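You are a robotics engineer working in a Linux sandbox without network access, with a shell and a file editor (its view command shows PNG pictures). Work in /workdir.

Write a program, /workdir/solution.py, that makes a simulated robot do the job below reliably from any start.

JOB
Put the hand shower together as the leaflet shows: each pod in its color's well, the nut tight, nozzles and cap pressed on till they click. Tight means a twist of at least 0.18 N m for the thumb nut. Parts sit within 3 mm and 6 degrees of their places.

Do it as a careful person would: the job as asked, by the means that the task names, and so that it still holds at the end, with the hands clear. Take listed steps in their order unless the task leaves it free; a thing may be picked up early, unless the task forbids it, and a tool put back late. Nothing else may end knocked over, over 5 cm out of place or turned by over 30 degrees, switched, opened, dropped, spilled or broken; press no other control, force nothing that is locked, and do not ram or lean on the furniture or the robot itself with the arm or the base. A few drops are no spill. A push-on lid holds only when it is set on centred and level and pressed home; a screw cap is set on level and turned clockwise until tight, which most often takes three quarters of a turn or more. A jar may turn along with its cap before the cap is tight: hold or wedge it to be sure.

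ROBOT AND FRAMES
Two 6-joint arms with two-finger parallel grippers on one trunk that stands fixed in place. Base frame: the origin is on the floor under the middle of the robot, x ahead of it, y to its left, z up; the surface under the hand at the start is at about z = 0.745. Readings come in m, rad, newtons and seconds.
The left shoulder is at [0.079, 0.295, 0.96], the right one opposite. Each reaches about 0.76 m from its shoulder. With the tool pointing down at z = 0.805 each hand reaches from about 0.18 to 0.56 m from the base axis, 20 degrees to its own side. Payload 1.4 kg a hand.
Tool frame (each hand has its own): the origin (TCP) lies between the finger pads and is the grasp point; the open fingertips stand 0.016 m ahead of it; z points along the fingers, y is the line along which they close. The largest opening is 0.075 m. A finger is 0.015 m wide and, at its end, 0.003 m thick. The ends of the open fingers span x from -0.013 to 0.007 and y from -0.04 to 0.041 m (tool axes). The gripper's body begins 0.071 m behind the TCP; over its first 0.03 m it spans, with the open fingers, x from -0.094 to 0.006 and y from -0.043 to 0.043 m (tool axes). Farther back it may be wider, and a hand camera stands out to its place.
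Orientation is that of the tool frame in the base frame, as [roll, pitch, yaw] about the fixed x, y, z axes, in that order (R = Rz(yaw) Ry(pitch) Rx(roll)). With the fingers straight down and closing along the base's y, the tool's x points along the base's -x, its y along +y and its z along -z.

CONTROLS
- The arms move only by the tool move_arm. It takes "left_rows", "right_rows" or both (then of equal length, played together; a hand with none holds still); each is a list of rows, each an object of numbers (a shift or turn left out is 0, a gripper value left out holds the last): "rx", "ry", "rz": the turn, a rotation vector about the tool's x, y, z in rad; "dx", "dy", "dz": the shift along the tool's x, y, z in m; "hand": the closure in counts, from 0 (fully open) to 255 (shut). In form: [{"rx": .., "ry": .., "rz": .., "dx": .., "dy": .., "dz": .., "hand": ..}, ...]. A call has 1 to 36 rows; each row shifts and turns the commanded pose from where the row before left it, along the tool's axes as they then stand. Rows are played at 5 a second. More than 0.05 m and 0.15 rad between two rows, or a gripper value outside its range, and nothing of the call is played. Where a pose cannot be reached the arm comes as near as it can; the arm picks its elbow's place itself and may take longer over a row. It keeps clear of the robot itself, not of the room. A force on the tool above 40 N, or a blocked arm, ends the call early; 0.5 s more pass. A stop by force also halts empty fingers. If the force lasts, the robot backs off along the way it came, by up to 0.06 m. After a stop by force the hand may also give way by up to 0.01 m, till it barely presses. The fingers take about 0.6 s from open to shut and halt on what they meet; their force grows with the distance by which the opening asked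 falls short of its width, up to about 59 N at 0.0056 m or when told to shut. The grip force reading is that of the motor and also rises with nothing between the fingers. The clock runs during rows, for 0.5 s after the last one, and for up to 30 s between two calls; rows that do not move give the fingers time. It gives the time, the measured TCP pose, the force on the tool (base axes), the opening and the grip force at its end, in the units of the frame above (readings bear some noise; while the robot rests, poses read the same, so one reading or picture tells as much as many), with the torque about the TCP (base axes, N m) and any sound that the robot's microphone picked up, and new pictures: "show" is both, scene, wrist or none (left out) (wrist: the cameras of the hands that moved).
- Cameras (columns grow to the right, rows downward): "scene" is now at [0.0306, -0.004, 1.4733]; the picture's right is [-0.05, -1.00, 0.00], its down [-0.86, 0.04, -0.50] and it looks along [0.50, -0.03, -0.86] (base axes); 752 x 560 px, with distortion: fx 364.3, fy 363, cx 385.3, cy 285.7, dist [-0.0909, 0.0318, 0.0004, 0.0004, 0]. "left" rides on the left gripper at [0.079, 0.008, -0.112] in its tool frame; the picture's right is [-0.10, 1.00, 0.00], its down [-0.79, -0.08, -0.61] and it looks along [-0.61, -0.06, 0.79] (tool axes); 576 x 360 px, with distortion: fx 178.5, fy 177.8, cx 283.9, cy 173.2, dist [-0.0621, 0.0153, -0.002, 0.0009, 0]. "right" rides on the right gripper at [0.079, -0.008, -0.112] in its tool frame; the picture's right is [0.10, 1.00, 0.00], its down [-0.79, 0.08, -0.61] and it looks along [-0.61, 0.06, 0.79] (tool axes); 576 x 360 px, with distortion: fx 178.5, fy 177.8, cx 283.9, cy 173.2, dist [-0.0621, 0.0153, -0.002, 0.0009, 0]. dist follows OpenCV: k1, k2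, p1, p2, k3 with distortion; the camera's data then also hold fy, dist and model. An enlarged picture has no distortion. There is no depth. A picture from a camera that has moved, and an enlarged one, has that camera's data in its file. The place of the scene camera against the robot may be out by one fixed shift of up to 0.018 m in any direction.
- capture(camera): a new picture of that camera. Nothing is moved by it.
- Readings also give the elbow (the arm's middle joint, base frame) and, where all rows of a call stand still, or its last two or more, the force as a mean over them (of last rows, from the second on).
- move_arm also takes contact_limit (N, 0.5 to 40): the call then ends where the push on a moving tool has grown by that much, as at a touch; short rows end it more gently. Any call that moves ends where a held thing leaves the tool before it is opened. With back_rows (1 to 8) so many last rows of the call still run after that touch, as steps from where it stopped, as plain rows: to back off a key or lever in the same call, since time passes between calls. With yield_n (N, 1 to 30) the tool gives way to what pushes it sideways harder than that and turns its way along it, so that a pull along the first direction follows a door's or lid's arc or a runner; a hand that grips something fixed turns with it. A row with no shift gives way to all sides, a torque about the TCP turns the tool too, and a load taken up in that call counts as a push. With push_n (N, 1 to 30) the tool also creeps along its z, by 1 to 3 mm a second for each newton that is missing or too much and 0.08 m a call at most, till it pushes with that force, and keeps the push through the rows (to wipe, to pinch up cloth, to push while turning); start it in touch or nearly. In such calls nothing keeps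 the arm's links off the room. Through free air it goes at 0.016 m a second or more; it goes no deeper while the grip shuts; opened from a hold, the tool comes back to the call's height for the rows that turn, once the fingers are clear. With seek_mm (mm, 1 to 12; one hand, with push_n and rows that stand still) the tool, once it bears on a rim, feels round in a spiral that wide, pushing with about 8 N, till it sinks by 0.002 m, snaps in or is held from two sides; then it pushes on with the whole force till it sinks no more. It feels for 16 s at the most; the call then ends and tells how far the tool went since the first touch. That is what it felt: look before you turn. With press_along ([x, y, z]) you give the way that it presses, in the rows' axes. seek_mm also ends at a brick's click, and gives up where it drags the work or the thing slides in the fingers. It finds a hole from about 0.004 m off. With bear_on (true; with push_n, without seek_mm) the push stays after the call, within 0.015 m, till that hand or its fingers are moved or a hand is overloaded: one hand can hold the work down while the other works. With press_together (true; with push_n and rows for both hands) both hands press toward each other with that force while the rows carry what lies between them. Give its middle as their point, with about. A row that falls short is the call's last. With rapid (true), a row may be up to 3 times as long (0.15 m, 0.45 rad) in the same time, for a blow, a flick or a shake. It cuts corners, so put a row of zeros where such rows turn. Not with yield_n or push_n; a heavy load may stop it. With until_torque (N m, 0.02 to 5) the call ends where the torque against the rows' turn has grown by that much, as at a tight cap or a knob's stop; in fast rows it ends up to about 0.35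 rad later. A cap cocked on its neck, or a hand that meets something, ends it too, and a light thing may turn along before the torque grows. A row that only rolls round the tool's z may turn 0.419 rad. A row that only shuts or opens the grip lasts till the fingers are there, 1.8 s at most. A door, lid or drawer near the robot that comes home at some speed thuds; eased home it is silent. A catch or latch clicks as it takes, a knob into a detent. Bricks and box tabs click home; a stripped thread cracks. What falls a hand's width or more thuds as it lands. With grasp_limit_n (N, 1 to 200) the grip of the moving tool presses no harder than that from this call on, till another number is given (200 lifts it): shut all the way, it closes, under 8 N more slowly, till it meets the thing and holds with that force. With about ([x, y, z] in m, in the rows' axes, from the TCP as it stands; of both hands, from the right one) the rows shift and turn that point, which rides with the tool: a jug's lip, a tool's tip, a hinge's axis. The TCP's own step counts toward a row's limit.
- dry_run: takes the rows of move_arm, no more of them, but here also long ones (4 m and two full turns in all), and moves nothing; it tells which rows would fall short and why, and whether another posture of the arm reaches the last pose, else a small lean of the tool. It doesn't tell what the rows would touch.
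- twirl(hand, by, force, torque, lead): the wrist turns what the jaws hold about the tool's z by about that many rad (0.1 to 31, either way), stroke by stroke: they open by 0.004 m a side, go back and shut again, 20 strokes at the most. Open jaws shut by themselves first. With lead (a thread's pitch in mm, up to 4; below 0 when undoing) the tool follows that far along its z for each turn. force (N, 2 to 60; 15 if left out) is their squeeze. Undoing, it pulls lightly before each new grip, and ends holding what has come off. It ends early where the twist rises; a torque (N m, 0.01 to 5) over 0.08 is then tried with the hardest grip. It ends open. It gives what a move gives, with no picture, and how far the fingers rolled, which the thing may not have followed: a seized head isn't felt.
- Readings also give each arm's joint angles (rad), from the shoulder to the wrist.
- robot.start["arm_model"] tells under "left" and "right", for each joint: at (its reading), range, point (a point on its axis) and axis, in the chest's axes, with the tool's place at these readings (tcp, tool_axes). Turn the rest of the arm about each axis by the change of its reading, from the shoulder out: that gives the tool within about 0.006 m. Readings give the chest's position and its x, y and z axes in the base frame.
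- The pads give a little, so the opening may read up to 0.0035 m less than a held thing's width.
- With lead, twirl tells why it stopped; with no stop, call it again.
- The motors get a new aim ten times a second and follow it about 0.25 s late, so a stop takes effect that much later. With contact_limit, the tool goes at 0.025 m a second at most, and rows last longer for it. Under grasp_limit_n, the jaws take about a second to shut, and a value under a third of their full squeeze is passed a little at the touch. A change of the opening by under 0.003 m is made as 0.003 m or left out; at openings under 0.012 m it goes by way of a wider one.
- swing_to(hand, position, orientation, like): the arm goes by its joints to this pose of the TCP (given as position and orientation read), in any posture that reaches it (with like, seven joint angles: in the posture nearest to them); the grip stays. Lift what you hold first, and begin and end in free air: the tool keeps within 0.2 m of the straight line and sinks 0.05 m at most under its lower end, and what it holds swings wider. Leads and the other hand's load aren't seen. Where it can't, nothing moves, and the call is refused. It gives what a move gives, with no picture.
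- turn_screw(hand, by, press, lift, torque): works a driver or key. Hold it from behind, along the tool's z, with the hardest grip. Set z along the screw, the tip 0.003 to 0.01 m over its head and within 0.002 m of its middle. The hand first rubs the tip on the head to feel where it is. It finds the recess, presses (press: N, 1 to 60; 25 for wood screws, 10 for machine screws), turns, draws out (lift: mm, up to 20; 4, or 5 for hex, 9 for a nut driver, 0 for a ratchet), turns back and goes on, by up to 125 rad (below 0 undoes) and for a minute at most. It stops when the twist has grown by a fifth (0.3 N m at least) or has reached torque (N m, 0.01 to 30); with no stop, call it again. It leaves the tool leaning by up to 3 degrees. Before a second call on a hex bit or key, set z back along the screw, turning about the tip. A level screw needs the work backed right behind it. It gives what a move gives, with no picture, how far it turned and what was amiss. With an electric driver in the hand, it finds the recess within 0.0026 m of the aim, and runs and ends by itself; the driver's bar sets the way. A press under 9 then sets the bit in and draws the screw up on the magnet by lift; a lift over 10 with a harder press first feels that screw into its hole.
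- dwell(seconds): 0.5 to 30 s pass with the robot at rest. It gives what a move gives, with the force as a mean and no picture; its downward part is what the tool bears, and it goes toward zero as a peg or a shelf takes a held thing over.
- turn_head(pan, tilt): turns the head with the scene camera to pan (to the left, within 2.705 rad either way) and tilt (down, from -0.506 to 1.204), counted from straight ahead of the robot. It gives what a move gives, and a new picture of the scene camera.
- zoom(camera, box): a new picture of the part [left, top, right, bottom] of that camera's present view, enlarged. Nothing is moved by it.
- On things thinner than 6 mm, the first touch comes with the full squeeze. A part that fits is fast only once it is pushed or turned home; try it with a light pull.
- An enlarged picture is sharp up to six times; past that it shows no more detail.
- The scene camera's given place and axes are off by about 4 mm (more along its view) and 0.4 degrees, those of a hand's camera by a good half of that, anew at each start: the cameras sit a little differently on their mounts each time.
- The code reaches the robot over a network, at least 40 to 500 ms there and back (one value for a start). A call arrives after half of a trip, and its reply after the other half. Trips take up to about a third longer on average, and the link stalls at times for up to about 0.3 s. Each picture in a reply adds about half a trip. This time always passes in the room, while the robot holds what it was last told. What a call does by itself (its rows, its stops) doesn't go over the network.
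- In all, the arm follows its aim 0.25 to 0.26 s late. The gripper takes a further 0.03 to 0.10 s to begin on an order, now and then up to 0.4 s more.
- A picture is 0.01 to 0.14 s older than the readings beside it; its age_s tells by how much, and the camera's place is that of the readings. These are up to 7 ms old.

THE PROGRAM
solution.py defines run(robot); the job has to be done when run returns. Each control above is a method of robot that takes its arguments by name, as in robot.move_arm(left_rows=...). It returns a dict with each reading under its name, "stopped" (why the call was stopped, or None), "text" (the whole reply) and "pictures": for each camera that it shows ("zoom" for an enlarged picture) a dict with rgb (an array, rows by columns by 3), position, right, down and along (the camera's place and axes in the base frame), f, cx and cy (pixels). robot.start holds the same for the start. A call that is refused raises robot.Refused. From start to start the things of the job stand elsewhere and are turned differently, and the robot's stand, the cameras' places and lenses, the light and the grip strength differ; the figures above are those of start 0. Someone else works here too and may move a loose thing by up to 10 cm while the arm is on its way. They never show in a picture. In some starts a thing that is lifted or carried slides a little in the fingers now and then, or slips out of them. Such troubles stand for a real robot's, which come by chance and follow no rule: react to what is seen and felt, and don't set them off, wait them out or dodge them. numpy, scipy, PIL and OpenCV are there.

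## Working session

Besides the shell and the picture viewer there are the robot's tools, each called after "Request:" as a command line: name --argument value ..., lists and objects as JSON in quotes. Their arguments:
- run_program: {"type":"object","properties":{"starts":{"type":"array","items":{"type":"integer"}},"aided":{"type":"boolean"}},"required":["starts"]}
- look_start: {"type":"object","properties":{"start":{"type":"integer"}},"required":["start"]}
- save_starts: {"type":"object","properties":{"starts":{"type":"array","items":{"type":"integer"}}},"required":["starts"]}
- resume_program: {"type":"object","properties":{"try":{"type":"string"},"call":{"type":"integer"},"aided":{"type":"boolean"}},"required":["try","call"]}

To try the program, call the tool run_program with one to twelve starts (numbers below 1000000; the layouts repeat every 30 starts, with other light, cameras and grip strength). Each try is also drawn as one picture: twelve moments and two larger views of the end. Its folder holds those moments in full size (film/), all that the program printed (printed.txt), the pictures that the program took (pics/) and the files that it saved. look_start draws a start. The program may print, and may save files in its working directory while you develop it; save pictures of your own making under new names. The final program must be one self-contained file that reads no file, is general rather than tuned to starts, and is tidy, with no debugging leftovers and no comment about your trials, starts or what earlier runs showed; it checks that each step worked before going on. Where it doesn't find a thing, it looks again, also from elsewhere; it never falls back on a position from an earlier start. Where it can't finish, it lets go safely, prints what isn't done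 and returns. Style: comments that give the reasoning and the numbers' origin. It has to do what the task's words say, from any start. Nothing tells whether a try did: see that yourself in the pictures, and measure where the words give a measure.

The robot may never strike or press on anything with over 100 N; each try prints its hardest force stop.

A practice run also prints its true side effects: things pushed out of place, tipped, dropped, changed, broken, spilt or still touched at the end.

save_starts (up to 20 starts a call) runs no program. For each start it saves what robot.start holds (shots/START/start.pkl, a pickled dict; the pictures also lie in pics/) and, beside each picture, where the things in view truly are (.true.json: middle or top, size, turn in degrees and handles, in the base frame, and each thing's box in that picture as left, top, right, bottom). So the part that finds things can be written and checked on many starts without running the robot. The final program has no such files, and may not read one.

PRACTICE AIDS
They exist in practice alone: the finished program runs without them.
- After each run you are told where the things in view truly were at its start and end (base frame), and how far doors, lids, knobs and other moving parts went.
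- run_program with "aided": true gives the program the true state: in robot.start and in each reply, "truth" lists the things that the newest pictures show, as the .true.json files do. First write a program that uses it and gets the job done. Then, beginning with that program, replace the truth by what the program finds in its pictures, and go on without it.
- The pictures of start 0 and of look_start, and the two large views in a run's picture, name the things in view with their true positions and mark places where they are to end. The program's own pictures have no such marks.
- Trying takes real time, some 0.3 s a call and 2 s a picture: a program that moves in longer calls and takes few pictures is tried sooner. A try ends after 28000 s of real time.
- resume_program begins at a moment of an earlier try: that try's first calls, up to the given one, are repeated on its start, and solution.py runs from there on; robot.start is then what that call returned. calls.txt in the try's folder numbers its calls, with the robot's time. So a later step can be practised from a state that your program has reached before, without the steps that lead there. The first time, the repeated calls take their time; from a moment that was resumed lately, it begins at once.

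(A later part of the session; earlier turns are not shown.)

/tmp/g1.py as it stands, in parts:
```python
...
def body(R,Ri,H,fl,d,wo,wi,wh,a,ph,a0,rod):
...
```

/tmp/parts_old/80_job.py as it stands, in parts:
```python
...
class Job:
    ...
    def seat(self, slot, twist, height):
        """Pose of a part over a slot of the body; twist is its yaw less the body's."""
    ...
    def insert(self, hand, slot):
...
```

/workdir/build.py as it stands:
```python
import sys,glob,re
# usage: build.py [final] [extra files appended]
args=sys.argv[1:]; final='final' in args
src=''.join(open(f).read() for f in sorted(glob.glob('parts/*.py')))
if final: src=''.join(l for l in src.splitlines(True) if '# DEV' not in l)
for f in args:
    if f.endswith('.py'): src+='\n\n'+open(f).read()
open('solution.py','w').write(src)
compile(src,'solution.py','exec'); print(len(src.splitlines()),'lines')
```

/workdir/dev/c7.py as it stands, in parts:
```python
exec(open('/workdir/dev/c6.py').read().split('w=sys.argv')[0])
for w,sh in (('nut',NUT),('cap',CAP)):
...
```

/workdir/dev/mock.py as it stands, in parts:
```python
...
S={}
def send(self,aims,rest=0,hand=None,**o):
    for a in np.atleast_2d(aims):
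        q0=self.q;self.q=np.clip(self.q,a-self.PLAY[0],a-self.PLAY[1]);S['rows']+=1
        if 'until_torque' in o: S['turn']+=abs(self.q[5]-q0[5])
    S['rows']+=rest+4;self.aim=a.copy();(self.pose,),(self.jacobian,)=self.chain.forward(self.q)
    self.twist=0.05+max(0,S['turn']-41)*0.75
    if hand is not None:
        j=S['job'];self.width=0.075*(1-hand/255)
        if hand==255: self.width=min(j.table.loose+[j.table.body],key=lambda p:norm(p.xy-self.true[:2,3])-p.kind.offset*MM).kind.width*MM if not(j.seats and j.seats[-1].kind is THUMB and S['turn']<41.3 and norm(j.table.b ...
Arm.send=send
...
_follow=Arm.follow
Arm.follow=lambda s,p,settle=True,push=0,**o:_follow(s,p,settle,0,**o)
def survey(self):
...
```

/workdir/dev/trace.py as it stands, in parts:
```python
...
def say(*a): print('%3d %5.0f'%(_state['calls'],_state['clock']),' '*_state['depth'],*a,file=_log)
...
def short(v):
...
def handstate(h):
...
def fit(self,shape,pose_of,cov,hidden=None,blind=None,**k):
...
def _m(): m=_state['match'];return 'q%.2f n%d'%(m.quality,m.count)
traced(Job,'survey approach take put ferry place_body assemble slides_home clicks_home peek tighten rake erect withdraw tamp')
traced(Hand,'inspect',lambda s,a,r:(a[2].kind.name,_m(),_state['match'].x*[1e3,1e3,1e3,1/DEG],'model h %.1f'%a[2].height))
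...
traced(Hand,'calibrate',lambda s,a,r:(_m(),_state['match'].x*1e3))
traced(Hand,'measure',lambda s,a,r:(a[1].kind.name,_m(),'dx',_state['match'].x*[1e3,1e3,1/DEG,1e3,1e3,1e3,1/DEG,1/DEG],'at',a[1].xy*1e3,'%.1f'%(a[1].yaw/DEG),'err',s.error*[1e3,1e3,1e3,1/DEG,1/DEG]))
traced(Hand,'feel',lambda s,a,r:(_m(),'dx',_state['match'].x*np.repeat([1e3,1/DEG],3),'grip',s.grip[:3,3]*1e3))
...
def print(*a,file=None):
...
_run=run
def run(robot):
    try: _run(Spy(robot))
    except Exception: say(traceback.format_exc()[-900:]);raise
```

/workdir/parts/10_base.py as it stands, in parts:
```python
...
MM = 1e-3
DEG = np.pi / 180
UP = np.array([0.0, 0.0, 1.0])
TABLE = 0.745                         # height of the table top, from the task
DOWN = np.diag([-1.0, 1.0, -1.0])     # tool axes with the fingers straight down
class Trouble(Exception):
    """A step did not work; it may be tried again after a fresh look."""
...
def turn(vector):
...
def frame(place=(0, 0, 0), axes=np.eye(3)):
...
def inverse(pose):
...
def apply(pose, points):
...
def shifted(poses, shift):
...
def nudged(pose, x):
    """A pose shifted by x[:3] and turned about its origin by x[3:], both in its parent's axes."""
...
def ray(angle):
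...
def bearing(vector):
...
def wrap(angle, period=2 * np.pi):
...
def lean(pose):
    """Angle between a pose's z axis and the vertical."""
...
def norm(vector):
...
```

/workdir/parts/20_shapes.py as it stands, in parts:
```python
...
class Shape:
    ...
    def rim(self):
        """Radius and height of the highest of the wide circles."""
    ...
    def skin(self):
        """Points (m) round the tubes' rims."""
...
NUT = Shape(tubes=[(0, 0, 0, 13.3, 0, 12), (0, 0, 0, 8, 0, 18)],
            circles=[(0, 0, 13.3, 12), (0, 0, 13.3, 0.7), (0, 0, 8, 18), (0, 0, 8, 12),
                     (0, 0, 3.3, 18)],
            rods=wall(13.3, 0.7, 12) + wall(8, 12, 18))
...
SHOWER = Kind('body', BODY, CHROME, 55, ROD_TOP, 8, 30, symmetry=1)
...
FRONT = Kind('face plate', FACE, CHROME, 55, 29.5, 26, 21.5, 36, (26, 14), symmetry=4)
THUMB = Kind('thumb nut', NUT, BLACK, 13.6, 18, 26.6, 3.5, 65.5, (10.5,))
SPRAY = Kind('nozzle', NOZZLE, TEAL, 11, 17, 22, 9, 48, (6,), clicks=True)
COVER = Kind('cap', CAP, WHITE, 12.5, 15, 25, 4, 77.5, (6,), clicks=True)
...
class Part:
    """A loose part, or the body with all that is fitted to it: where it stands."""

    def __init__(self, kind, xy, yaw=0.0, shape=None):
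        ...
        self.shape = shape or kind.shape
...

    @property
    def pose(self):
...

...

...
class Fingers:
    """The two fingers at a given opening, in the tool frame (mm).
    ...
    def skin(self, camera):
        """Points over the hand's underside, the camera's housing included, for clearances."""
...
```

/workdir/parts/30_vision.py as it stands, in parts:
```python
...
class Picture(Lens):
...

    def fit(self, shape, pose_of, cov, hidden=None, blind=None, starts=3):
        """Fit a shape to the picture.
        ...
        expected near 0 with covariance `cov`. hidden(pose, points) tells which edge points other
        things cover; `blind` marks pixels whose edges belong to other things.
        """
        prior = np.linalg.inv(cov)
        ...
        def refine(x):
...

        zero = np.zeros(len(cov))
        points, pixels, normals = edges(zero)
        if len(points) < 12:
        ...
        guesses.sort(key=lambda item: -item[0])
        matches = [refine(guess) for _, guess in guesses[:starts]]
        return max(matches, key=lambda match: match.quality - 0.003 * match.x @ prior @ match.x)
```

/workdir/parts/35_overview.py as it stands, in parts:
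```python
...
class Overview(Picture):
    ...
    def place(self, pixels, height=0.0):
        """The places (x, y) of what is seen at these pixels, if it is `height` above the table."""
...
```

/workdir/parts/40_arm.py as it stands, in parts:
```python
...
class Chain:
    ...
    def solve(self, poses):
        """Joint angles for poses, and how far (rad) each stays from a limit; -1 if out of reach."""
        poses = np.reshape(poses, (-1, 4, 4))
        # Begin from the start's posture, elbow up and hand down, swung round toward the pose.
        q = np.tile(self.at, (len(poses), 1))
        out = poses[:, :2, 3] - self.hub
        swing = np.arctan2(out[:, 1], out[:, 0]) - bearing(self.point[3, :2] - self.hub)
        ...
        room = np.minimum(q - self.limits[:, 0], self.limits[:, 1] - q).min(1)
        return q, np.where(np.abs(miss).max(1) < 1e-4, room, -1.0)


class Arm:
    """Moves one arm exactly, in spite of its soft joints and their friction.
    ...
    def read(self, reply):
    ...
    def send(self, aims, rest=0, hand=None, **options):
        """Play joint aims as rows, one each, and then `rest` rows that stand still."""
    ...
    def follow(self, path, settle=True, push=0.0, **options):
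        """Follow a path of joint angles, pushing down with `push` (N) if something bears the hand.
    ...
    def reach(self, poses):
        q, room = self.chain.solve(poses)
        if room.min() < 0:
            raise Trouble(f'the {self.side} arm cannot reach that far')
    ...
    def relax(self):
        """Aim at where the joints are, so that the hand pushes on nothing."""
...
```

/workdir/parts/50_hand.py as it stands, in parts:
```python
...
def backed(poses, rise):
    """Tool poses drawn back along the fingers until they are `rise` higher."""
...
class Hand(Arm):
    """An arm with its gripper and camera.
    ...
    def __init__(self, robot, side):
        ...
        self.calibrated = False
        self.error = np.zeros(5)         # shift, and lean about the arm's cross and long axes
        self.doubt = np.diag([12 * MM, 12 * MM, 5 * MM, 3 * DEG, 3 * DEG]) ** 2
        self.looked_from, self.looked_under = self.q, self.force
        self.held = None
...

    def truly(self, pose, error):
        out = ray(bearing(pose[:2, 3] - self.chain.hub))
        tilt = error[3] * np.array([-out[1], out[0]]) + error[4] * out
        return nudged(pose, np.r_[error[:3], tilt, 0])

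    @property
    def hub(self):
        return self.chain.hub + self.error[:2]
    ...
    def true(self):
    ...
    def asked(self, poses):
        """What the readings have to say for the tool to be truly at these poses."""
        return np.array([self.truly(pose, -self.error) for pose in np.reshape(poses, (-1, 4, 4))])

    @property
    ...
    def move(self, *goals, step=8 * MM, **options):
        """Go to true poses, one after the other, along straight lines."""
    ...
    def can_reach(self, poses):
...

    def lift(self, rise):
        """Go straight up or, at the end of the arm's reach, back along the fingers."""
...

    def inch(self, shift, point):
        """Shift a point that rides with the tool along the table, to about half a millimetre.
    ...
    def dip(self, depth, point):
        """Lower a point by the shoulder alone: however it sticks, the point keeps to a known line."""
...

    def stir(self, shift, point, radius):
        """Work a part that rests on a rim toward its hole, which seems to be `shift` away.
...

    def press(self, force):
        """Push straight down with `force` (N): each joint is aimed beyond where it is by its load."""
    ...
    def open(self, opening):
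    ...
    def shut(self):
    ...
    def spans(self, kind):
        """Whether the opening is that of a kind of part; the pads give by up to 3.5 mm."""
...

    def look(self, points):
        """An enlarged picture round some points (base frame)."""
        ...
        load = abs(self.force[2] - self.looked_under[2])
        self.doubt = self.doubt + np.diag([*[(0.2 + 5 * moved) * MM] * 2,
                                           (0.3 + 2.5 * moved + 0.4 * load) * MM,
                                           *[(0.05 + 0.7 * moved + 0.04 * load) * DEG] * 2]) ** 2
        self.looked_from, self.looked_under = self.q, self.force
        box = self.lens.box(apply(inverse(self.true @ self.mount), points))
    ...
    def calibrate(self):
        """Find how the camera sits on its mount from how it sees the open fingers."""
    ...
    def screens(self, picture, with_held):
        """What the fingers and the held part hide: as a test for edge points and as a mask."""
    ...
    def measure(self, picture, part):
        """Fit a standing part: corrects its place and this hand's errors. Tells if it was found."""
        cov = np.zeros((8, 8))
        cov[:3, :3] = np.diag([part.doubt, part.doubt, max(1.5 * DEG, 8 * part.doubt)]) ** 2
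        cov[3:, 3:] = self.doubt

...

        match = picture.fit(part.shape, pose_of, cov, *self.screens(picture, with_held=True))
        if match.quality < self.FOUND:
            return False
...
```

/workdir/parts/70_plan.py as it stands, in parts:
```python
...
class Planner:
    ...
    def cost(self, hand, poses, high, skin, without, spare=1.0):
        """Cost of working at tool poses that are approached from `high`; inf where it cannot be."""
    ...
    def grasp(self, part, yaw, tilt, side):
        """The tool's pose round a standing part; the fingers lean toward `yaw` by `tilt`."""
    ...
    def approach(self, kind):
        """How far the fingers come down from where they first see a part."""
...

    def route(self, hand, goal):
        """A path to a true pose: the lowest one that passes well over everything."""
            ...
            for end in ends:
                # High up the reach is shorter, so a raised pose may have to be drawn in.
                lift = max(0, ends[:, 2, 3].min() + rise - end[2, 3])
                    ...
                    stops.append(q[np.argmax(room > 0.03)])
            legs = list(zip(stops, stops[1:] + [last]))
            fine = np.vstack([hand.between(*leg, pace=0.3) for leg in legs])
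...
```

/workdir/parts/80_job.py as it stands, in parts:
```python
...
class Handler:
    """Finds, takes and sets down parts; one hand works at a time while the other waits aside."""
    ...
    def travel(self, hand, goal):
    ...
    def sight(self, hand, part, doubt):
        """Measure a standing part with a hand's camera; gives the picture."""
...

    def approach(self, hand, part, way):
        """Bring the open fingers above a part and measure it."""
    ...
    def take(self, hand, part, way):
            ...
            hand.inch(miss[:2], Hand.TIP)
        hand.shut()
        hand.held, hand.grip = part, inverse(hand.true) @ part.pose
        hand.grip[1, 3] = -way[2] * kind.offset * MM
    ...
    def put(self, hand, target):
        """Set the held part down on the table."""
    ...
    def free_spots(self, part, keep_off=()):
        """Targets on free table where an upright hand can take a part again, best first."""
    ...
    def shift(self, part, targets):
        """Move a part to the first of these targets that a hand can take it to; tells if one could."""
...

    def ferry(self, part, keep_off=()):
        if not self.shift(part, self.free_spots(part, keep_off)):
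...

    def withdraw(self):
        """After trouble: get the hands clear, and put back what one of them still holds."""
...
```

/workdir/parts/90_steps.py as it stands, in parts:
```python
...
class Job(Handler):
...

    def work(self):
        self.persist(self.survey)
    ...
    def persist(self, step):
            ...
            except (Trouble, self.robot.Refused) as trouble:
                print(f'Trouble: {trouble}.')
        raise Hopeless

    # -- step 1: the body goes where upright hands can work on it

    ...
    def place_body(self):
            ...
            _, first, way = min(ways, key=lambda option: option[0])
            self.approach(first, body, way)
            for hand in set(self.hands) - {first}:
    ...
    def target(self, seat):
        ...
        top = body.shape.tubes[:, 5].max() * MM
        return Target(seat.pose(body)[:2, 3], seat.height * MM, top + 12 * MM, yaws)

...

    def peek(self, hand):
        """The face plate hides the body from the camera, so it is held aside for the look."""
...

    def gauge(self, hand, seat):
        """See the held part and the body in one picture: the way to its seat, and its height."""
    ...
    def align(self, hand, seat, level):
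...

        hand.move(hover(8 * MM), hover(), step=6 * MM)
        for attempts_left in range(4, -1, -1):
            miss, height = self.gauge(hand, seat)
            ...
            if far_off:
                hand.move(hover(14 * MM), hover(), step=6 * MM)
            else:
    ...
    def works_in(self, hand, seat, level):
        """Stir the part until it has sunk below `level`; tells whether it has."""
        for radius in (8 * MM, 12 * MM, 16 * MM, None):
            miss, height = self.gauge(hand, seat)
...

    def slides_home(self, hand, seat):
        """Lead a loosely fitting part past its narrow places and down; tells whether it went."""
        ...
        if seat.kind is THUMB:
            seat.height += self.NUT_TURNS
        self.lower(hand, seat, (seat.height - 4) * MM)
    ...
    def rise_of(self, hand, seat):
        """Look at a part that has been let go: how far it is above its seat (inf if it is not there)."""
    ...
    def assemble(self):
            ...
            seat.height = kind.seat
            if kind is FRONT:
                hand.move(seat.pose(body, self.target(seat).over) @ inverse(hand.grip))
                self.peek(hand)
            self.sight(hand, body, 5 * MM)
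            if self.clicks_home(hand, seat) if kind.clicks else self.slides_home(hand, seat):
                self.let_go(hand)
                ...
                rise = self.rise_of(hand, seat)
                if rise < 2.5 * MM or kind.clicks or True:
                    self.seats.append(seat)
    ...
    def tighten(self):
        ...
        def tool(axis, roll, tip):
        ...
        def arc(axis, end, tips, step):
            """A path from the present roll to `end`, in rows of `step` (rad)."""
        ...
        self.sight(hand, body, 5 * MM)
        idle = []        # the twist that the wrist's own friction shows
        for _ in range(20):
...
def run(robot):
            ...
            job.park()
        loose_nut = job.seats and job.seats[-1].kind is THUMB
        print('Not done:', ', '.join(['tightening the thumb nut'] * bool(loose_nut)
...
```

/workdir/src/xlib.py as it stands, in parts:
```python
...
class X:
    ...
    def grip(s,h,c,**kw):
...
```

View /workdir/start0/pics/000_scene.png

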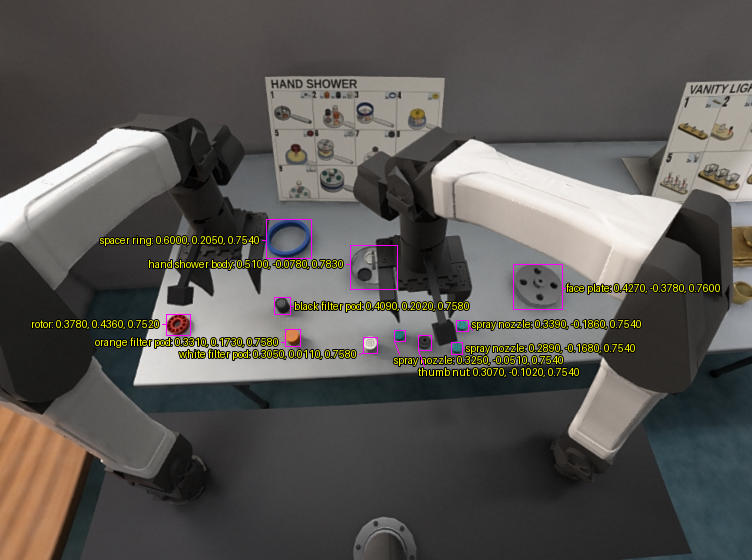

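```bash
cd /workdir && mkdir -p old && cp -r parts old/parts_$(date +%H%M) && cat > /tmp/ed.py <<'EOF'
import sys
def sub(f, a, b):
    p='/workdir/parts/'+f; s=open(p).read()
    assert s.count(a)==1, (f, s.count(a), a[:80])
    open(p,'w').write(s.replace(a,b))
def between(f, a, z, b):
    "replace from a up to (not including) z"
    p='/workdir/parts/'+f; s=open(p).read()
    assert s.count(a)==1, (f, s.count(a), a[:80])
    i=s.index(a); j=s.index(z,i+1) if z else len(s)
    open(p,'w').write(s[:i]+b+s[j:])
EOF
cp /tmp/ed.py dev/ed.py
cat > /tmp/p1.py <<'EOF'
import sys; sys.path.insert(0,'/workdir/dev')
from ed import *
f='20_shapes.py'
sub(f,"""circles=[(0, 0, 13.3, 12), (0, 0, 13.3, 0.7), (0, 0, 8, 18), (0, 0, 8, 12),
                     (0, 0, 3.3, 18)],""","""circles=[(0, 0, 13.3, 12), (0, 0, 12.3, 0), (0, 0, 8, 18), (0, 0, 8, 12),
                     (0, 0, 3.3, 18)],""")
sub(f,"26.6, 3.5, 65.5, (10.5,))","26.6, 3.5, 65.7, (10.3,))")
sub(f,"11, 17, 22, 9, 48,","11, 17, 22, 8, 48,")

f='30_vision.py'
sub(f,"def fit(self, shape, pose_of, cov, hidden=None, blind=None, starts=3):","def fit(self, shape, pose_of, cov, hidden=None, blind=None, starts=3, hops=()):")
sub(f,"""things cover; `blind` marks pixels whose edges belong to other things.
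""","""things cover; `blind` marks pixels whose edges belong to other things. The fit is begun
        from the best `starts` places of a coarse search, and again at `hops` from its result.
""")
sub(f,"""        matches = [refine(guess) for _, guess in guesses[:starts]]
        return max(matches, key=lambda match: match.quality - 0.003 * match.x @ prior @ match.x)
""","""        best = max((refine(guess) for _, guess in guesses[:starts]), key=merit)
        return max([best] + [refine(best.x + hop) for hop in hops], key=merit)
""")
sub(f,"""        zero = np.zeros(len(cov))
""","""        def merit(match):
            return match.quality - 0.003 * match.x @ prior @ match.x

        zero = np.zeros(len(cov))
""")

f='40_arm.py'
sub(f,'''"""Joint angles for poses, and how far (rad) each stays from a limit; -1 if out of reach."""''',
 '''"""Joint angles for poses, and the room (rad) to a limit; below 0, how far each falls short."""''')
sub(f,"""        return q, np.where(np.abs(miss).max(1) < 1e-4, room, -1.0)
""","""        short = np.abs(miss).max(1)
        return q, np.where(short < 1e-4, room, -short)
""")
sub(f,"if room.min() < 0:","if room.min() < -4 * MM:")

f='50_hand.py'
sub(f,"""        self.error = np.zeros(5)         # shift, and lean about the arm's cross and long axes
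        self.doubt = np.diag([12 * MM, 12 * MM, 5 * MM, 3 * DEG, 3 * DEG]) ** 2
""","""        self.error = np.zeros(6)         # shift; turn about the arm's cross and long axes and about z
        self.doubt = np.diag([12 * MM, 12 * MM, 5 * MM, 3 * DEG, 3 * DEG, 3 * DEG]) ** 2
""")
between(f,"    def truly(self","    @property",'''    def truly(self, pose, error):
        out = ray(bearing(pose[:2, 3] - self.chain.hub))
        spin = np.r_[error[3] * np.array([-out[1], out[0]]) + error[4] * out, error[5]]
        # The turn arises in the wrist, 0.2 m up the tool; the shift is that of an upright tool.
        return nudged(pose, np.r_[error[:3] + np.cross(spin, 0.2 * (pose[:3, 2] + UP)), spin])

''')
sub(f,"""        return np.array([self.truly(pose, -self.error) for pose in np.reshape(poses, (-1, 4, 4))])
""","""        poses = np.reshape(poses, (-1, 4, 4))
        rough = [self.truly(pose, -self.error) for pose in poses]
        return np.array([pose @ inverse(self.truly(pose, self.error)) for pose in rough]) @ poses
""")
between(f,"    def lift(self","    def inch(self",'''    def raised(self, pose, rise):
        """A true pose lifted, and drawn in as far as the shorter reach up there demands."""
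        inward = np.r_[ray(bearing(self.hub - pose[:2, 3])), 0]
        poses = [shifted(pose, UP * rise + inward * pull) for pull in np.arange(0, 0.2, 0.01)]
        return poses[np.argmax(self.can_reach(poses))]

    def lift(self, rise):
        self.move(self.raised(self.true, rise), step=12 * MM)

    def descend(self, above, goal, misses):
        """Come down to a pose, aiming off by the `misses` of earlier tries, and add this one's.

        A short correction would drown in the joints' friction, so each try comes from `above`.
        """
        bias = sum((miss / (count + 1.5) for count, miss in enumerate(misses)), np.zeros(3))
        self.move(above, shifted(goal, bias.clip(-4 * MM, 4 * MM)), step=7 * MM)
        misses.append(goal[:3, 3] - self.true[:3, 3])

    def wrist_turn(self, shift, point, roll=0.0):
        """The turn of the wrist's joints that shifts a point of the tool along the table."""
        rates = self.rates(point)[:2]
        return np.r_[0, 0, 0, np.linalg.solve(rates[:, 3:5], shift - roll * rates[:, 5]), roll]

''')
between(f,"    def stir(self","    def press(self",'''    def stir(self, shift, point, radius, wiggle=0.0):
        """Work a part that rests on a rim toward its hole, which seems to be `shift` away.

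        The wrist's aim spirals round that place. Friction lets the part trail the aim as on a
        leash, so it is first drawn to the middle and then swept round it. Meanwhile it is rolled
        to and fro by `wiggle`.
        """
        middle = self.aim + self.wrist_turn(shift, point)
        self.send([middle + self.wrist_turn(radius * (0.5 + row / 40) * ray(row * np.pi / 4), point,
                                            wiggle * np.sin(row * np.pi / 5))
                   for row in range(21)] + [middle], rest=1)

''')
sub(f,"""        self.doubt = self.doubt + np.diag([*[(0.2 + 5 * moved) * MM] * 2,
                                           (0.3 + 2.5 * moved + 0.4 * load) * MM,
                                           *[(0.05 + 0.7 * moved + 0.04 * load) * DEG] * 2]) ** 2
""","""        self.mistrust((0.2 + 5 * moved) * MM, (0.3 + 3.5 * moved + 0.4 * load) * MM,
                      (0.05 + 0.7 * moved + 0.04 * load) * DEG)
""")
sub(f,'''    def look(self, points):''','''    def mistrust(self, aside, up, angle):
        self.doubt = self.doubt + np.diag([aside, aside, up, angle, angle, angle]) ** 2

    def look(self, points):''')
sub(f,"""        cov = np.zeros((8, 8))
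        cov[:3, :3] = np.diag([part.doubt, part.doubt, max(1.5 * DEG, 8 * part.doubt)]) ** 2
""","""        cov = np.zeros((9, 9))
        cov[:3, :3] = np.diag([part.doubt, part.doubt, 3 * DEG]) ** 2
""")
sub(f,"""        match = picture.fit(part.shape, pose_of, cov, *self.screens(picture, with_held=True))
""","""        # Work on the body can turn it by several degrees, which the coarse search does not cover.
        hops = np.outer((-10, -5, 5, 10), np.eye(9)[2]) * DEG if part.kind.symmetry else ()
        match = picture.fit(part.shape, pose_of, cov, *self.screens(picture, with_held=True), hops=hops)
""")

f='70_plan.py'
between(f,"                # High up the reach is shorter","            legs = list(",'''                lift = ends[:, 2, 3].min() + rise - end[2, 3]
                if lift > 0:
                    q, room = hand.chain.solve(hand.asked(hand.raised(end, lift)))
                    stops += list(q[room > 0])
''')
sub(f,'''    def route(self, hand, goal):''','''    def fingertip(self, part, out, heading, tilt, roll):
        """The pose in which the shut fingers press on a part to drag it toward `heading`."""
        radius, height = part.kind.shape.rim() * MM
        # A small part is pressed behind its middle, lest it tip; a large one at its near edge.
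        spot = -radius / 2 * ray(heading) if radius < 20 * MM else (7 * MM - radius) * ray(out)
        axes = turn(UP * out) @ turn((0, -tilt, 0)) @ DOWN @ turn(UP * roll)
        return frame(np.r_[part.xy + spot, TABLE + height] - axes @ Hand.TIP, axes)

    def dragging(self, hand, part, length):
        """The cheapest way to drag a part inward: the arguments for `fingertip`, or None."""
        out = bearing(part.xy - hand.hub)
        tubes = self.table.tubes(without=(part,))

        def crowding(angle):
            path = part.xy - np.outer((0.3, 0.65, 1), length * ray(out + angle))
            gaps = np.linalg.norm(path[:, None] - tubes[:, :2], axis=2) - tubes[:, 3]
            return abs(angle) + 100 * max(0, (part.kind.radius + 20) * MM - gaps.min())

        heading = out + np.pi + min(np.arange(-60, 61, 15) * DEG, key=crowding)
        # The fingers stand 44 mm off the wrist's axis, so a rolled hand reaches farther.
        ways = [(out, heading, tilt * DEG, roll * DEG)
                for tilt in (0, 20, 36, 44, 48, 52, 56, 60) for roll in (-90, -60, 0, 60, 90)]
        poses = np.array([self.fingertip(part, *way) for way in ways])
        ends = shifted(poses, np.r_[length * ray(heading), 0])
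        costs = self.cost(hand, poses, ends, Fingers(0).skin(hand.mount), (part,), spare=0.5)
        costs += [way[2] for way in ways]
        return ways[costs.argmin()] if np.isfinite(costs.min()) else None

    def route(self, hand, goal):''')

f='80_job.py'
between(f,"    def approach(self, hand, part, way):","        hand.shut()\n        hand.held, hand.grip",'''    def approach(self, hand, part, pose):
        """Bring the open fingers above a pose at a part, and measure the part."""
        self.travel(hand, backed(pose, self.planner.approach(part.kind)))
        if not hand.calibrated:
            hand.calibrate()
        hand.open(part.kind.width * MM + 2 * self.planner.GAPE)
        self.sight(hand, part, 5 * MM)

    def take(self, hand, part, way):
        kind, planner = part.kind, self.planner
        self.approach(hand, part, planner.grasp(part, *way))
        if kind is SHOWER:
            way = (way[0] + wrap(part.yaw + np.pi / 2 - way[0], np.pi), *way[1:])
        goal, misses = planner.grasp(part, *way), []
        for back in (planner.approach(kind) - 8 * MM, *[12 * MM] * 5):
            hand.descend(backed(goal, back), goal, misses)
            self.sight(hand, part, 2.5 * MM)
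            goal = planner.grasp(part, *way)
            miss = inverse(hand.true) @ goal
            across, along = miss[:2, 3], miss[2, 3]
            if norm(across) < 6 * MM and abs(along) < 2 * MM and lean(miss) < 1.5 * DEG:
                if norm(across) > 1.5 * MM:
                    hand.inch(hand.true[:2, :2] @ across, Hand.TIP)
                # The pads overlap a nozzle's band by only 7 mm.
                if abs(goal[2, 3] - hand.true[2, 3]) < 2 * MM:
                    break
''')
between(f,"    def ferry(self","    def withdraw(self",'''    def drag(self, part):
        """Draw a part that no grip reaches nearer, with the shut fingertips pressed on its top."""
        planner, length = self.planner, 80 * MM
        hand = min(self.hands, key=lambda hand: norm(part.xy - hand.hub))
        way = planner.dragging(hand, part, length)
        if not way:
            raise Trouble(f'there is no way to move the {part.kind.name}')
        self.approach(hand, part, planner.fingertip(part, *way))
        misses = []
        for _ in range(4):
            hover = shifted(planner.fingertip(part, *way), UP * 7 * MM)
            hand.descend(backed(hover, 12 * MM), hover, misses)
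            self.sight(hand, part, 2.5 * MM)
            miss = planner.fingertip(part, *way)[:3, 3] - hand.true[:3, 3]
            if norm(miss + UP * 7 * MM) < 3.5 * MM:
                break
        hand.open(0)
        hand.dip(3 * MM - miss[2], Hand.TIP)
        # The pads grip better than the table does, so a light push takes the part along.
        hand.move(shifted(hand.true, np.r_[length * ray(way[1]), 0]), step=5 * MM, settle=False, push=2.5)
        hand.relax()
        hand.lift(40 * MM)
        raise Trouble(f'the {part.kind.name} had to be dragged nearer')

    def ferry(self, part, keep_off=()):
        if not self.shift(part, self.free_spots(part, keep_off)):
            self.drag(part)

''')

f='90_steps.py'
between(f,"    SWEEP = ","    def work(self",'''    SWEEP = 105 * DEG    # the wrist rolls this far either way; its limit is 118 degrees
    THREAD = 6.1         # mm that the nut is screwed down, at 1 mm a turn
    TIGHT = 0.29         # N m: the 0.18 asked for, and three times the reading's noise on top

    def __init__(self, robot):
        super().__init__(robot)
        self.turned = 0.0        # by how much (rad) the nut has been turned
        self.tight = False

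''')
sub(f,"""                print(f'Trouble: {trouble}.')
""","""                print(f'Trouble: {trouble}.')
                for hand in self.out:
                    hand.mistrust(5 * MM, 3 * MM, 1 * DEG)
""")
sub(f,"self.approach(first, body, way)","self.approach(first, body, self.planner.grasp(body, *way))")
sub(f,"top + 12 * MM, yaws)","top + 14 * MM, yaws)")
between(f,"    def peek(self","    def gauge(self",'''    def peek(self, hand, seat):
        """The face plate hides the body from the camera, so it is held aside for the look."""
        def above(aside=0):
            pose = seat.pose(self.table.body, self.target(seat).over)
            return shifted(pose, aside) @ inverse(hand.grip)

        away = bearing(-hand.true[:2, 0])
        asides = [55 * MM * np.r_[ray(away + angle * DEG), 0]
                  for angle in (0, 45, -45, 90, -90, 135, -135)]
        aside = asides[np.argmax(hand.can_reach([above(1.2 * aside) for aside in asides]))]
        # The hand arrives in the direction in which it will return, so that the backlash stays put.
        hand.move(above(), above(1.2 * aside), above(aside), step=12 * MM)
        self.sight(hand, self.table.body, 5 * MM)
        hand.move(above(), step=12 * MM)

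''')
sub(f,"""        hand.move(hover(8 * MM), hover(), step=6 * MM)
        for attempts_left in range(4, -1, -1):""","""        misses = []
        hand.descend(hover(8 * MM), hover(), misses)
        for attempts_left in range(5, -1, -1):""")
sub(f,"hand.move(hover(14 * MM), hover(), step=6 * MM)","hand.descend(hover(14 * MM), hover(), misses)")
between(f,"        for radius in (8 * MM","    def slides_home(",'''        for effort in range(4):
            miss, height = self.gauge(hand, seat)
            if height < level or effort == 3 or norm(miss) > 6 * MM:
                return height < level
            if effort:
                hand.press(1 + 2 * effort)
            # The face plate's square hole has to meet the post's corners, too.
            wiggle = (5 + 2 * effort) * DEG if seat.kind is FRONT else 0
            hand.stir(miss, hand.grip[:3, 3], (8 + 4 * effort) * MM, wiggle)

''')
sub(f,"seat.height += self.NUT_TURNS","seat.height += self.THREAD")
sub(f,"""            if kind is FRONT:
                hand.move(seat.pose(body, self.target(seat).over) @ inverse(hand.grip))
                self.peek(hand)
            self.sight(hand, body, 5 * MM)
""","""            if kind is FRONT:
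                self.peek(hand, seat)
            else:
                self.sight(hand, body, 5 * MM)
""")
sub(f,"if rise < 2.5 * MM or kind.clicks or True:","if rise < 2.5 * MM or kind.clicks:")
between(f,"        idle = []        # the twist","def run(robot)",'''        idle = []            # what the wrist's own friction adds to the twist
        twists = [0.0]       # after each step, without that
        for _ in range(20):
            # The fingertips stay well above the face plate's hub, which is as wide as the nut.
            tip = (nut.height + 5) * MM
            hand.follow(np.vstack([
                arc(body.xy, self.SWEEP, (tip + 4 * MM, tip + 12 * MM), 0.14),
                hand.reach(hand.asked([tool(body.xy, self.SWEEP, tip + up * MM) for up in (8, 4, 1, 0)]))]))
            rise = self.rise_of(hand, nut)
            if np.isinf(rise):
                raise Trouble('the thumb nut is not to be seen on its rod')
            nut.height += rise / MM / 2
            hand.shut()
            if not hand.spans(THUMB):
                raise Trouble('the thumb nut is not in the fingers')
            # The pads have centred the hand on the nut; across them the picture tells where it is.
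            *axis, tip = apply(hand.true, Hand.TIP) - UP * TABLE
            axis += hand.true[:2, 0] * (hand.true[:2, 0] @ (body.xy - axis))
            roll, strained = self.SWEEP, 0.0
            while roll > -self.SWEEP and strained < 50 * DEG and twists[-1] < self.TIGHT:
                # The twist rises over some 35 degrees, and then the body would turn along.
                free = (self.THREAD - 0.75) * 2 * np.pi - self.turned
                rising = max(twists[-2:]) > 0.08
                step = 6 * DEG if rising else max(25 * DEG, free)
                strained += step * rising
                end, fast = max(roll - step, -self.SWEEP), step > 25 * DEG
                try:
                    # Pushing down holds the body on the table.
                    hand.follow(arc(axis, end, (tip, tip), 0.13 if fast else 0.07), settle=False, rest=1,
                                push=7 + 10 * strained, **{'until_torque': 0.22} if fast else {})
                    twists.append(hand.twist - np.median(idle or [0.05]))
                except Stopped:
                    end = wrap(bearing(-hand.true[:2, 0]) - outward)
                    twists.append(0.1)
                if fast and twists[-1] < 0.08:
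                    idle.append(hand.twist)
                self.turned += roll - end
                nut.height = max(THUMB.seat, nut.height - (roll - end) / (2 * np.pi))
                roll = end
                say('  roll %.0f twist %.2f h %.1f turned %.2f' % (roll / DEG, twists[-1], nut.height, self.turned / 2 / np.pi), handstate(hand))  # DEV
            hand.relax()
            hand.open((THUMB.width + 18) * MM)
            if twists[-1] >= (self.TIGHT if strained < 50 * DEG else 0.22):
                hand.lift(25 * MM)
                nut.height = THUMB.seat
                # A nut that has jammed on its way down twists as hard as a tight one.
                self.tight = self.rise_of(hand, nut) < 2.5 * MM
                break
        if not self.tight:
            raise Trouble('the thumb nut does not get tight')


''')
between(f,"        loose_nut = ",None,'''        left = [kind.name for kind in job.todo] + ['tightening the nut'] * (not job.tight)
        print('Not done:', ', '.join(left) or 'taking the hands aside')
''')
EOF
./py /tmp/p1.py && sed -i 's#\*\[1e3,1e3,1/DEG,1e3,1e3,1e3,1/DEG,1/DEG\]#*[1e3,1e3,1/DEG,1e3,1e3,1e3,1/DEG,1/DEG,1/DEG]#; s#s.error\*\[1e3,1e3,1e3,1/DEG,1/DEG\]#s.error*[1e3,1e3,1e3,1/DEG,1/DEG,1/DEG]#; s/tighten rake erect/tighten drag erect/' dev/trace.py && python3 build.py dev/trace.py
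```

```text
1979 lines
```

```bash
cd /workdir && cat > /tmp/p2.py <<'EOF'
import sys; sys.path.insert(0,'/workdir/dev')
from ed import *
f='80_job.py'
between(f,"        # The pads grip better","    def withdraw(self",'''        # The pads grip better than the table does, so a light push takes the part along.
        pull = np.r_[length * ray(way[1]), 0]
        hand.move(shifted(hand.true, pull), step=5 * MM, settle=False, push=2.5)
        part.xy = part.xy + pull[:2]
        hand.relax()
        hand.lift(35 * MM)
        hand.open(part.kind.width * MM + 2 * planner.GAPE)
        self.sight(hand, part, 8 * MM)

    def ferry(self, part, keep_off=()):
        """Bring a part to a free spot within easy reach."""
        for _ in range(3):
            if self.shift(part, self.free_spots(part, keep_off)):
                return
            self.drag(part)
        raise Trouble(f'the {part.kind.name} cannot be gripped')

''')
f='90_steps.py'
sub(f,"""        self.tight = False

""","""        self.twists = [0.0]      # with which it has resisted, step by step
        self.tight = False

""")
sub(f,"""        idle = []            # what the wrist's own friction adds to the twist
        twists = [0.0]       # after each step, without that
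""","""        twists = self.twists
        idle = []        # what the wrist's own friction adds to the twist
""")
sub(f,"""                self.tight = self.rise_of(hand, nut) < 2.5 * MM
""","""                self.tight = self.rise_of(hand, nut) < 2.5 * MM or free < 0
""")
sub(f,"""            roll, strained = self.SWEEP, 0.0
""","""            roll, strained = self.SWEEP, 0.0
""")
sub(f,"""                free = (self.THREAD - 0.75) * 2 * np.pi - self.turned
                rising = max(twists[-2:]) > 0.08
                step = 6 * DEG if rising else max(25 * DEG, free)
""","""                rising = max(twists[-2:]) > 0.08
                step = 6 * DEG if rising else max(25 * DEG, free - self.turned)
""")
sub(f,"or free < 0","or self.turned > free")
sub(f,"""        twists = self.twists
""","""        twists, free = self.twists, (self.THREAD - 0.75) * 2 * np.pi
""")
EOF
./py /tmp/p2.py && python3 build.py dev/trace.py && sed -i "s/max(0,S\['turn'\]-41)\*0.75/max(0,S['turn']-38)*0.46/; s/if 'until_torque' in o: S\['turn'\]+=/if S.get('screw'): S['turn']+=/; s/S\['turn'\]<41.3/S['turn']<38.6/" dev/mock.py && python3 - <<'EOF'
p='/workdir/dev/mock.py';s=open(p).read()
s=s.replace("Arm.follow=lambda s,p,settle=True,push=0,**o:_follow(s,p,settle,0,**o)","""def follow(s,p,settle=True,push=0,**o):
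    S['screw']=push>5;_follow(s,p,settle,0,**o);S['screw']=0
Arm.follow=follow
_drag=Handler.drag
def drag(self,part):
    h=min(self.hands,key=lambda h:norm(part.xy-h.hub));w=self.planner.dragging(h,part,.08)
    S['log']+=' DRAG:%s %.3f %s'%(part.kind.name[:3],norm(part.xy-h.hub),w and np.array(w)/DEG);_drag(self,part)
Handler.drag=drag""")
open(p,'w').write(s)
EOF
(./py dev/mock.py $(seq 0 14) > /tmp/m1.txt 2>&1 &  ./py dev/mock.py $(seq 15 29) > /tmp/m2.txt 2>&1; wait); cat /tmp/m1.txt /tmp/m2.txt
```

```text
1986 lines
0 robot 910s cpu 56s body [320.  60.]  whi:l0 bod:r16 whi:l0 bla:l0 ora:l0 spa:l0 spr:l32 spr:l0 rot:l0 fac:r0 thu:r0 noz:l0 noz:r0 noz:r0 noz:r40 noz:r0 cap:r32 cap:r0 [The hand shower is assembled.]
1 robot 894s cpu 34s body [350. -30.]  bla:r0 thu:l0 bod:r8 whi:l0 bla:r0 ora:r0 spa:l0 spr:l0 rot:l0 fac:r0 thu:l0 noz:l0 noz:r0 noz:r0 noz:r24 noz:r0 cap:r0 [The hand shower is assembled.]
2 robot 796s cpu 31s body [320.  45.]  bod:l16 whi:l0 bla:l0 ora:l0 spa:l0 spr:l0 rot:l0 fac:r0 thu:r0 noz:l0 noz:l0 noz:r0 noz:r0 cap:r0 [The hand shower is assembled.]
3 robot 845s cpu 34s body [310.  60.]  thu:l0 bod:l24 whi:l0 bla:l0 ora:l0 spa:l0 spr:l0 rot:l0 fac:r32 fac:r0 thu:l0 noz:l0 noz:r0 noz:r0 noz:r0 cap:l0 [The hand shower is assembled.]
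4 robot 863s cpu 16s body [370. -15.]  bla:l0 ora:r0 bod:l32 whi:l0 bla:l0 ora:r0 spa:l0 spr:l0 rot:l0 fac:r0 thu:r0 noz:l0 noz:r0 noz:r0 noz:r0 cap:r0 [The hand shower is assembled.]
5 robot 807s cpu 19s body [380.  30.]  bod:l8 whi:l0 bla:l0 ora:l0 spa:l0 spr:l0 rot:l0 fac:r0 thu:r0 noz:l0 noz:l0 noz:r0 noz:r0 cap:r0 [The hand shower is assembled.]
6 robot 868s cpu 34s body [360. -60.]  bod:r24 whi:l8 bla:l0 ora:l0 spa:l0 spr:l40 spr:l0 rot:l0 fac:r24 fac:r0 thu:r0 noz:r0 noz:r0 noz:r0 noz:r46 noz:r0 cap:r0 [The hand shower is assembled.]
7 robot 891s cpu 29s body [340. -15.]  rot:l0 bod:r8 whi:l0 bla:l0 ora:l0 spa:l0 spr:l0 rot:l0 fac:r0 thu:r0 noz:l0 noz:l0 noz:r16 noz:r0 noz:r32 noz:r0 cap:r0 [The hand shower is assembled.]
8 robot 894s cpu 25s body [320.  90.]  noz:l0 bod:r16 whi:r0 bla:r0 ora:l0 spa:l0 spr:l24 spr:l0 rot:l0 fac:r0 thu:r0 noz:l0 noz:l0 noz:l0 noz:r16 noz:r0 cap:r0 [The hand shower is assembled.]
9 robot 840s cpu 26s body [370. -15.]  noz:l0 bod:r8 whi:l0 bla:l0 ora:r0 spa:l0 spr:l0 rot:l0 fac:r0 thu:r0 noz:r0 noz:r0 noz:r0 noz:r0 cap:r32 cap:r0 [The hand shower is assembled.]
10 robot 891s cpu 37s body [360. -15.]  noz:l0 thu:r0 bod:r8 whi:l0 bla:l0 ora:l0 spa:l0 spr:l0 rot:l0 fac:r0 thu:r0 noz:l0 noz:r0 noz:r40 noz:r0 noz:r0 cap:r0 [The hand shower is assembled.]
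11 robot 961s cpu 34s body [360.  15.]  noz:l0 cap:r0 bod:l16 whi:l0 bla:r0 ora:l0 spa:l0 spr:l40 spr:l0 rot:l0 fac:r40 fac:r0 thu:l0 noz:l0 noz:r0 noz:r0 noz:r32 noz:r0 cap:r0 [The hand shower is assembled.]
12 robot 954s cpu 41s body [420.  60.]  noz:l0 bod:l24 whi:l0 bla:l0 ora:l0 spa:l0 DRAG:spr 0.735 [  2. 182.  48. -60.] spr:l46 spr:l0 rot:l0 fac:r24 fac:r0 thu:r0 noz:l0 noz:l0 noz:l0 DRAG:noz 0.727 [ 21. 201.  60.  60.] noz:r46 noz:l0 cap:r16 [The hand shower is assembled.]
13 robot 923s cpu 32s body [370. -15.]  ora:r0 thu:r0 bod:r24 whi:l0 bla:l0 ora:r0 spa:l0 spr:l0 rot:l0 fac:r0 thu:r0 noz:r0 noz:l46 noz:l0 noz:r40 noz:r0 noz:r40 noz:r0 cap:r0 [The hand shower is assembled.]
14 robot 836s cpu 23s body [380. -15.]  rot:l0 bod:r16 whi:l0 bla:r0 ora:l0 spa:l0 spr:l16 rot:l0 fac:r0 thu:r0 noz:r0 noz:r0 noz:r0 noz:r0 cap:r0 [The hand shower is assembled.]
15 robot 891s cpu 30s body [390.  45.]  spr:l0 bod:r32 whi:l0 bla:r0 ora:r0 spa:l0 spr:l0 rot:l0 fac:r32 fac:r0 thu:r0 noz:l24 noz:l0 noz:r0 noz:r0 noz:r0 cap:r0 [The hand shower is assembled.]
16 robot 876s cpu 33s body [360.  15.]  noz:l0 bod:l16 whi:l0 bla:l32 bla:r0 ora:l0 spa:l0 spr:l0 rot:l0 fac:r24 fac:r0 thu:r0 noz:l0 noz:l0 noz:r0 noz:r0 cap:r0 [The hand shower is assembled.]
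17 robot 834s cpu 39s body [320.  60.]  bod:r0 whi:l32 whi:l0 bla:r0 ora:l0 spa:l0 spr:l0 rot:l0 fac:r0 thu:r0 noz:l0 noz:l0 noz:r0 noz:r0 cap:r0 [The hand shower is assembled.]
18 robot 808s cpu 34s body [360.  15.]  rot:r0 bod:r8 whi:l0 bla:l0 ora:l0 spa:l0 spr:l0 rot:r0 fac:r0 thu:r0 noz:l0 noz:r0 noz:r0 noz:r0 cap:r0 [The hand shower is assembled.]
19 robot 899s cpu 30s body [310. -30.]  noz:r0 cap:r0 bod:r24 whi:r0 bla:l0 ora:l0 spa:l0 spr:l0 rot:l0 fac:r32 fac:r0 thu:r0 noz:l0 noz:r0 noz:r0 noz:r32 noz:r0 cap:r0 [The hand shower is assembled.]
20 robot 981s cpu 49s body [410. -60.]  whi:r0 noz:l0 noz:l0 bod:l16 whi:r0 bla:l8 ora:r0 spa:l0 spr:l0 rot:l0 fac:r24 fac:r0 thu:r50 thu:r0 noz:r0 noz:l0 noz:r0 noz:l0 cap:r0 [The hand shower is assembled.]
21 robot 860s cpu 23s body [360.  15.]  bod:l0 whi:l0 bla:r0 ora:r0 spa:l0 spr:l0 rot:l0 fac:r0 thu:r32 thu:l0 noz:r0 noz:r0 noz:r0 noz:l0 cap:r24 cap:r0 [The hand shower is assembled.]
22 robot 924s cpu 36s body [380.  30.]  whi:l0 bod:r40 whi:l0 bla:r0 ora:l0 spa:l24 spa:l0 spr:l16 rot:l0 fac:r24 fac:r0 thu:r0 noz:r0 noz:r0 noz:r0 noz:r40 noz:r0 cap:r0 [The hand shower is assembled.]
23 robot 895s cpu 49s body [320.  45.]  bod:l8 whi:l0 bla:r0 ora:l24 ora:l0 spa:l0 spr:l32 spr:l0 rot:l0 fac:r0 thu:r0 noz:r0 noz:l0 noz:r0 noz:r0 cap:r24 cap:r0 [The hand shower is assembled.]
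24 robot 840s cpu 29s body [350.   0.]  noz:r0 bod:r0 whi:l0 bla:l0 ora:l0 spa:l0 spr:l0 rot:r0 fac:r0 thu:r0 noz:r0 noz:r0 noz:r0 noz:r24 noz:r0 cap:l0 [The hand shower is assembled.]
25 robot 912s cpu 41s body [380.  30.]  ora:r0 bod:l8 whi:l0 bla:r0 ora:r0 spa:l0 spr:l32 spr:l0 rot:l0 DRAG:fac 0.693 [  4. 184.  44.   0.] fac:r32 fac:r0 thu:r0 noz:l0 noz:l0 noz:r0 noz:r0 cap:r0 [The hand shower is assembled.]
26 robot 820s cpu 26s body [360.  15.]  bod:r16 whi:l0 bla:l0 ora:l0 spa:l0 spr:l16 rot:l0 fac:r0 thu:r0 noz:l0 noz:r0 noz:r32 noz:r0 noz:r0 cap:r0 [The hand shower is assembled.]
27 robot 829s cpu 19s body [360. -15.]  whi:l0 bod:l16 whi:l0 bla:l0 ora:l0 spa:l0 spr:l0 rot:l0 fac:r40 fac:r0 thu:r0 noz:r0 noz:r0 noz:r0 noz:r0 cap:r0 [The hand shower is assembled.]
28 robot 873s cpu 37s body [380. -30.]  bod:r16 whi:l0 bla:l8 ora:l46 ora:l0 spa:l0 spr:l50 spr:l0 rot:l0 fac:r40 fac:r0 thu:r0 noz:l0 noz:r0 noz:r0 noz:r0 cap:r0 [The hand shower is assembled.]
29 robot 87s cpu 1s body [360.  45.]  rot:r0 bod:r32 [Trouble: the white pod has not been seen.] [Trouble: the white pod has not been seen.] [Trouble: the white pod has not been seen.] [Trouble: the white pod has not been seen.] [Trouble: the white pod has not been seen.] [Trouble: the white pod has not been seen.] [Not done: white pod, black pod, orange pod, spacer ring, spreader plate, rotor, face plate, thumb nut, nozzle, nozzle, nozzle, nozzle, cap, tightening the nut]
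```

```bash
cd /workdir && python3 build.py dev/trace.py
```

```text
1986 lines
```

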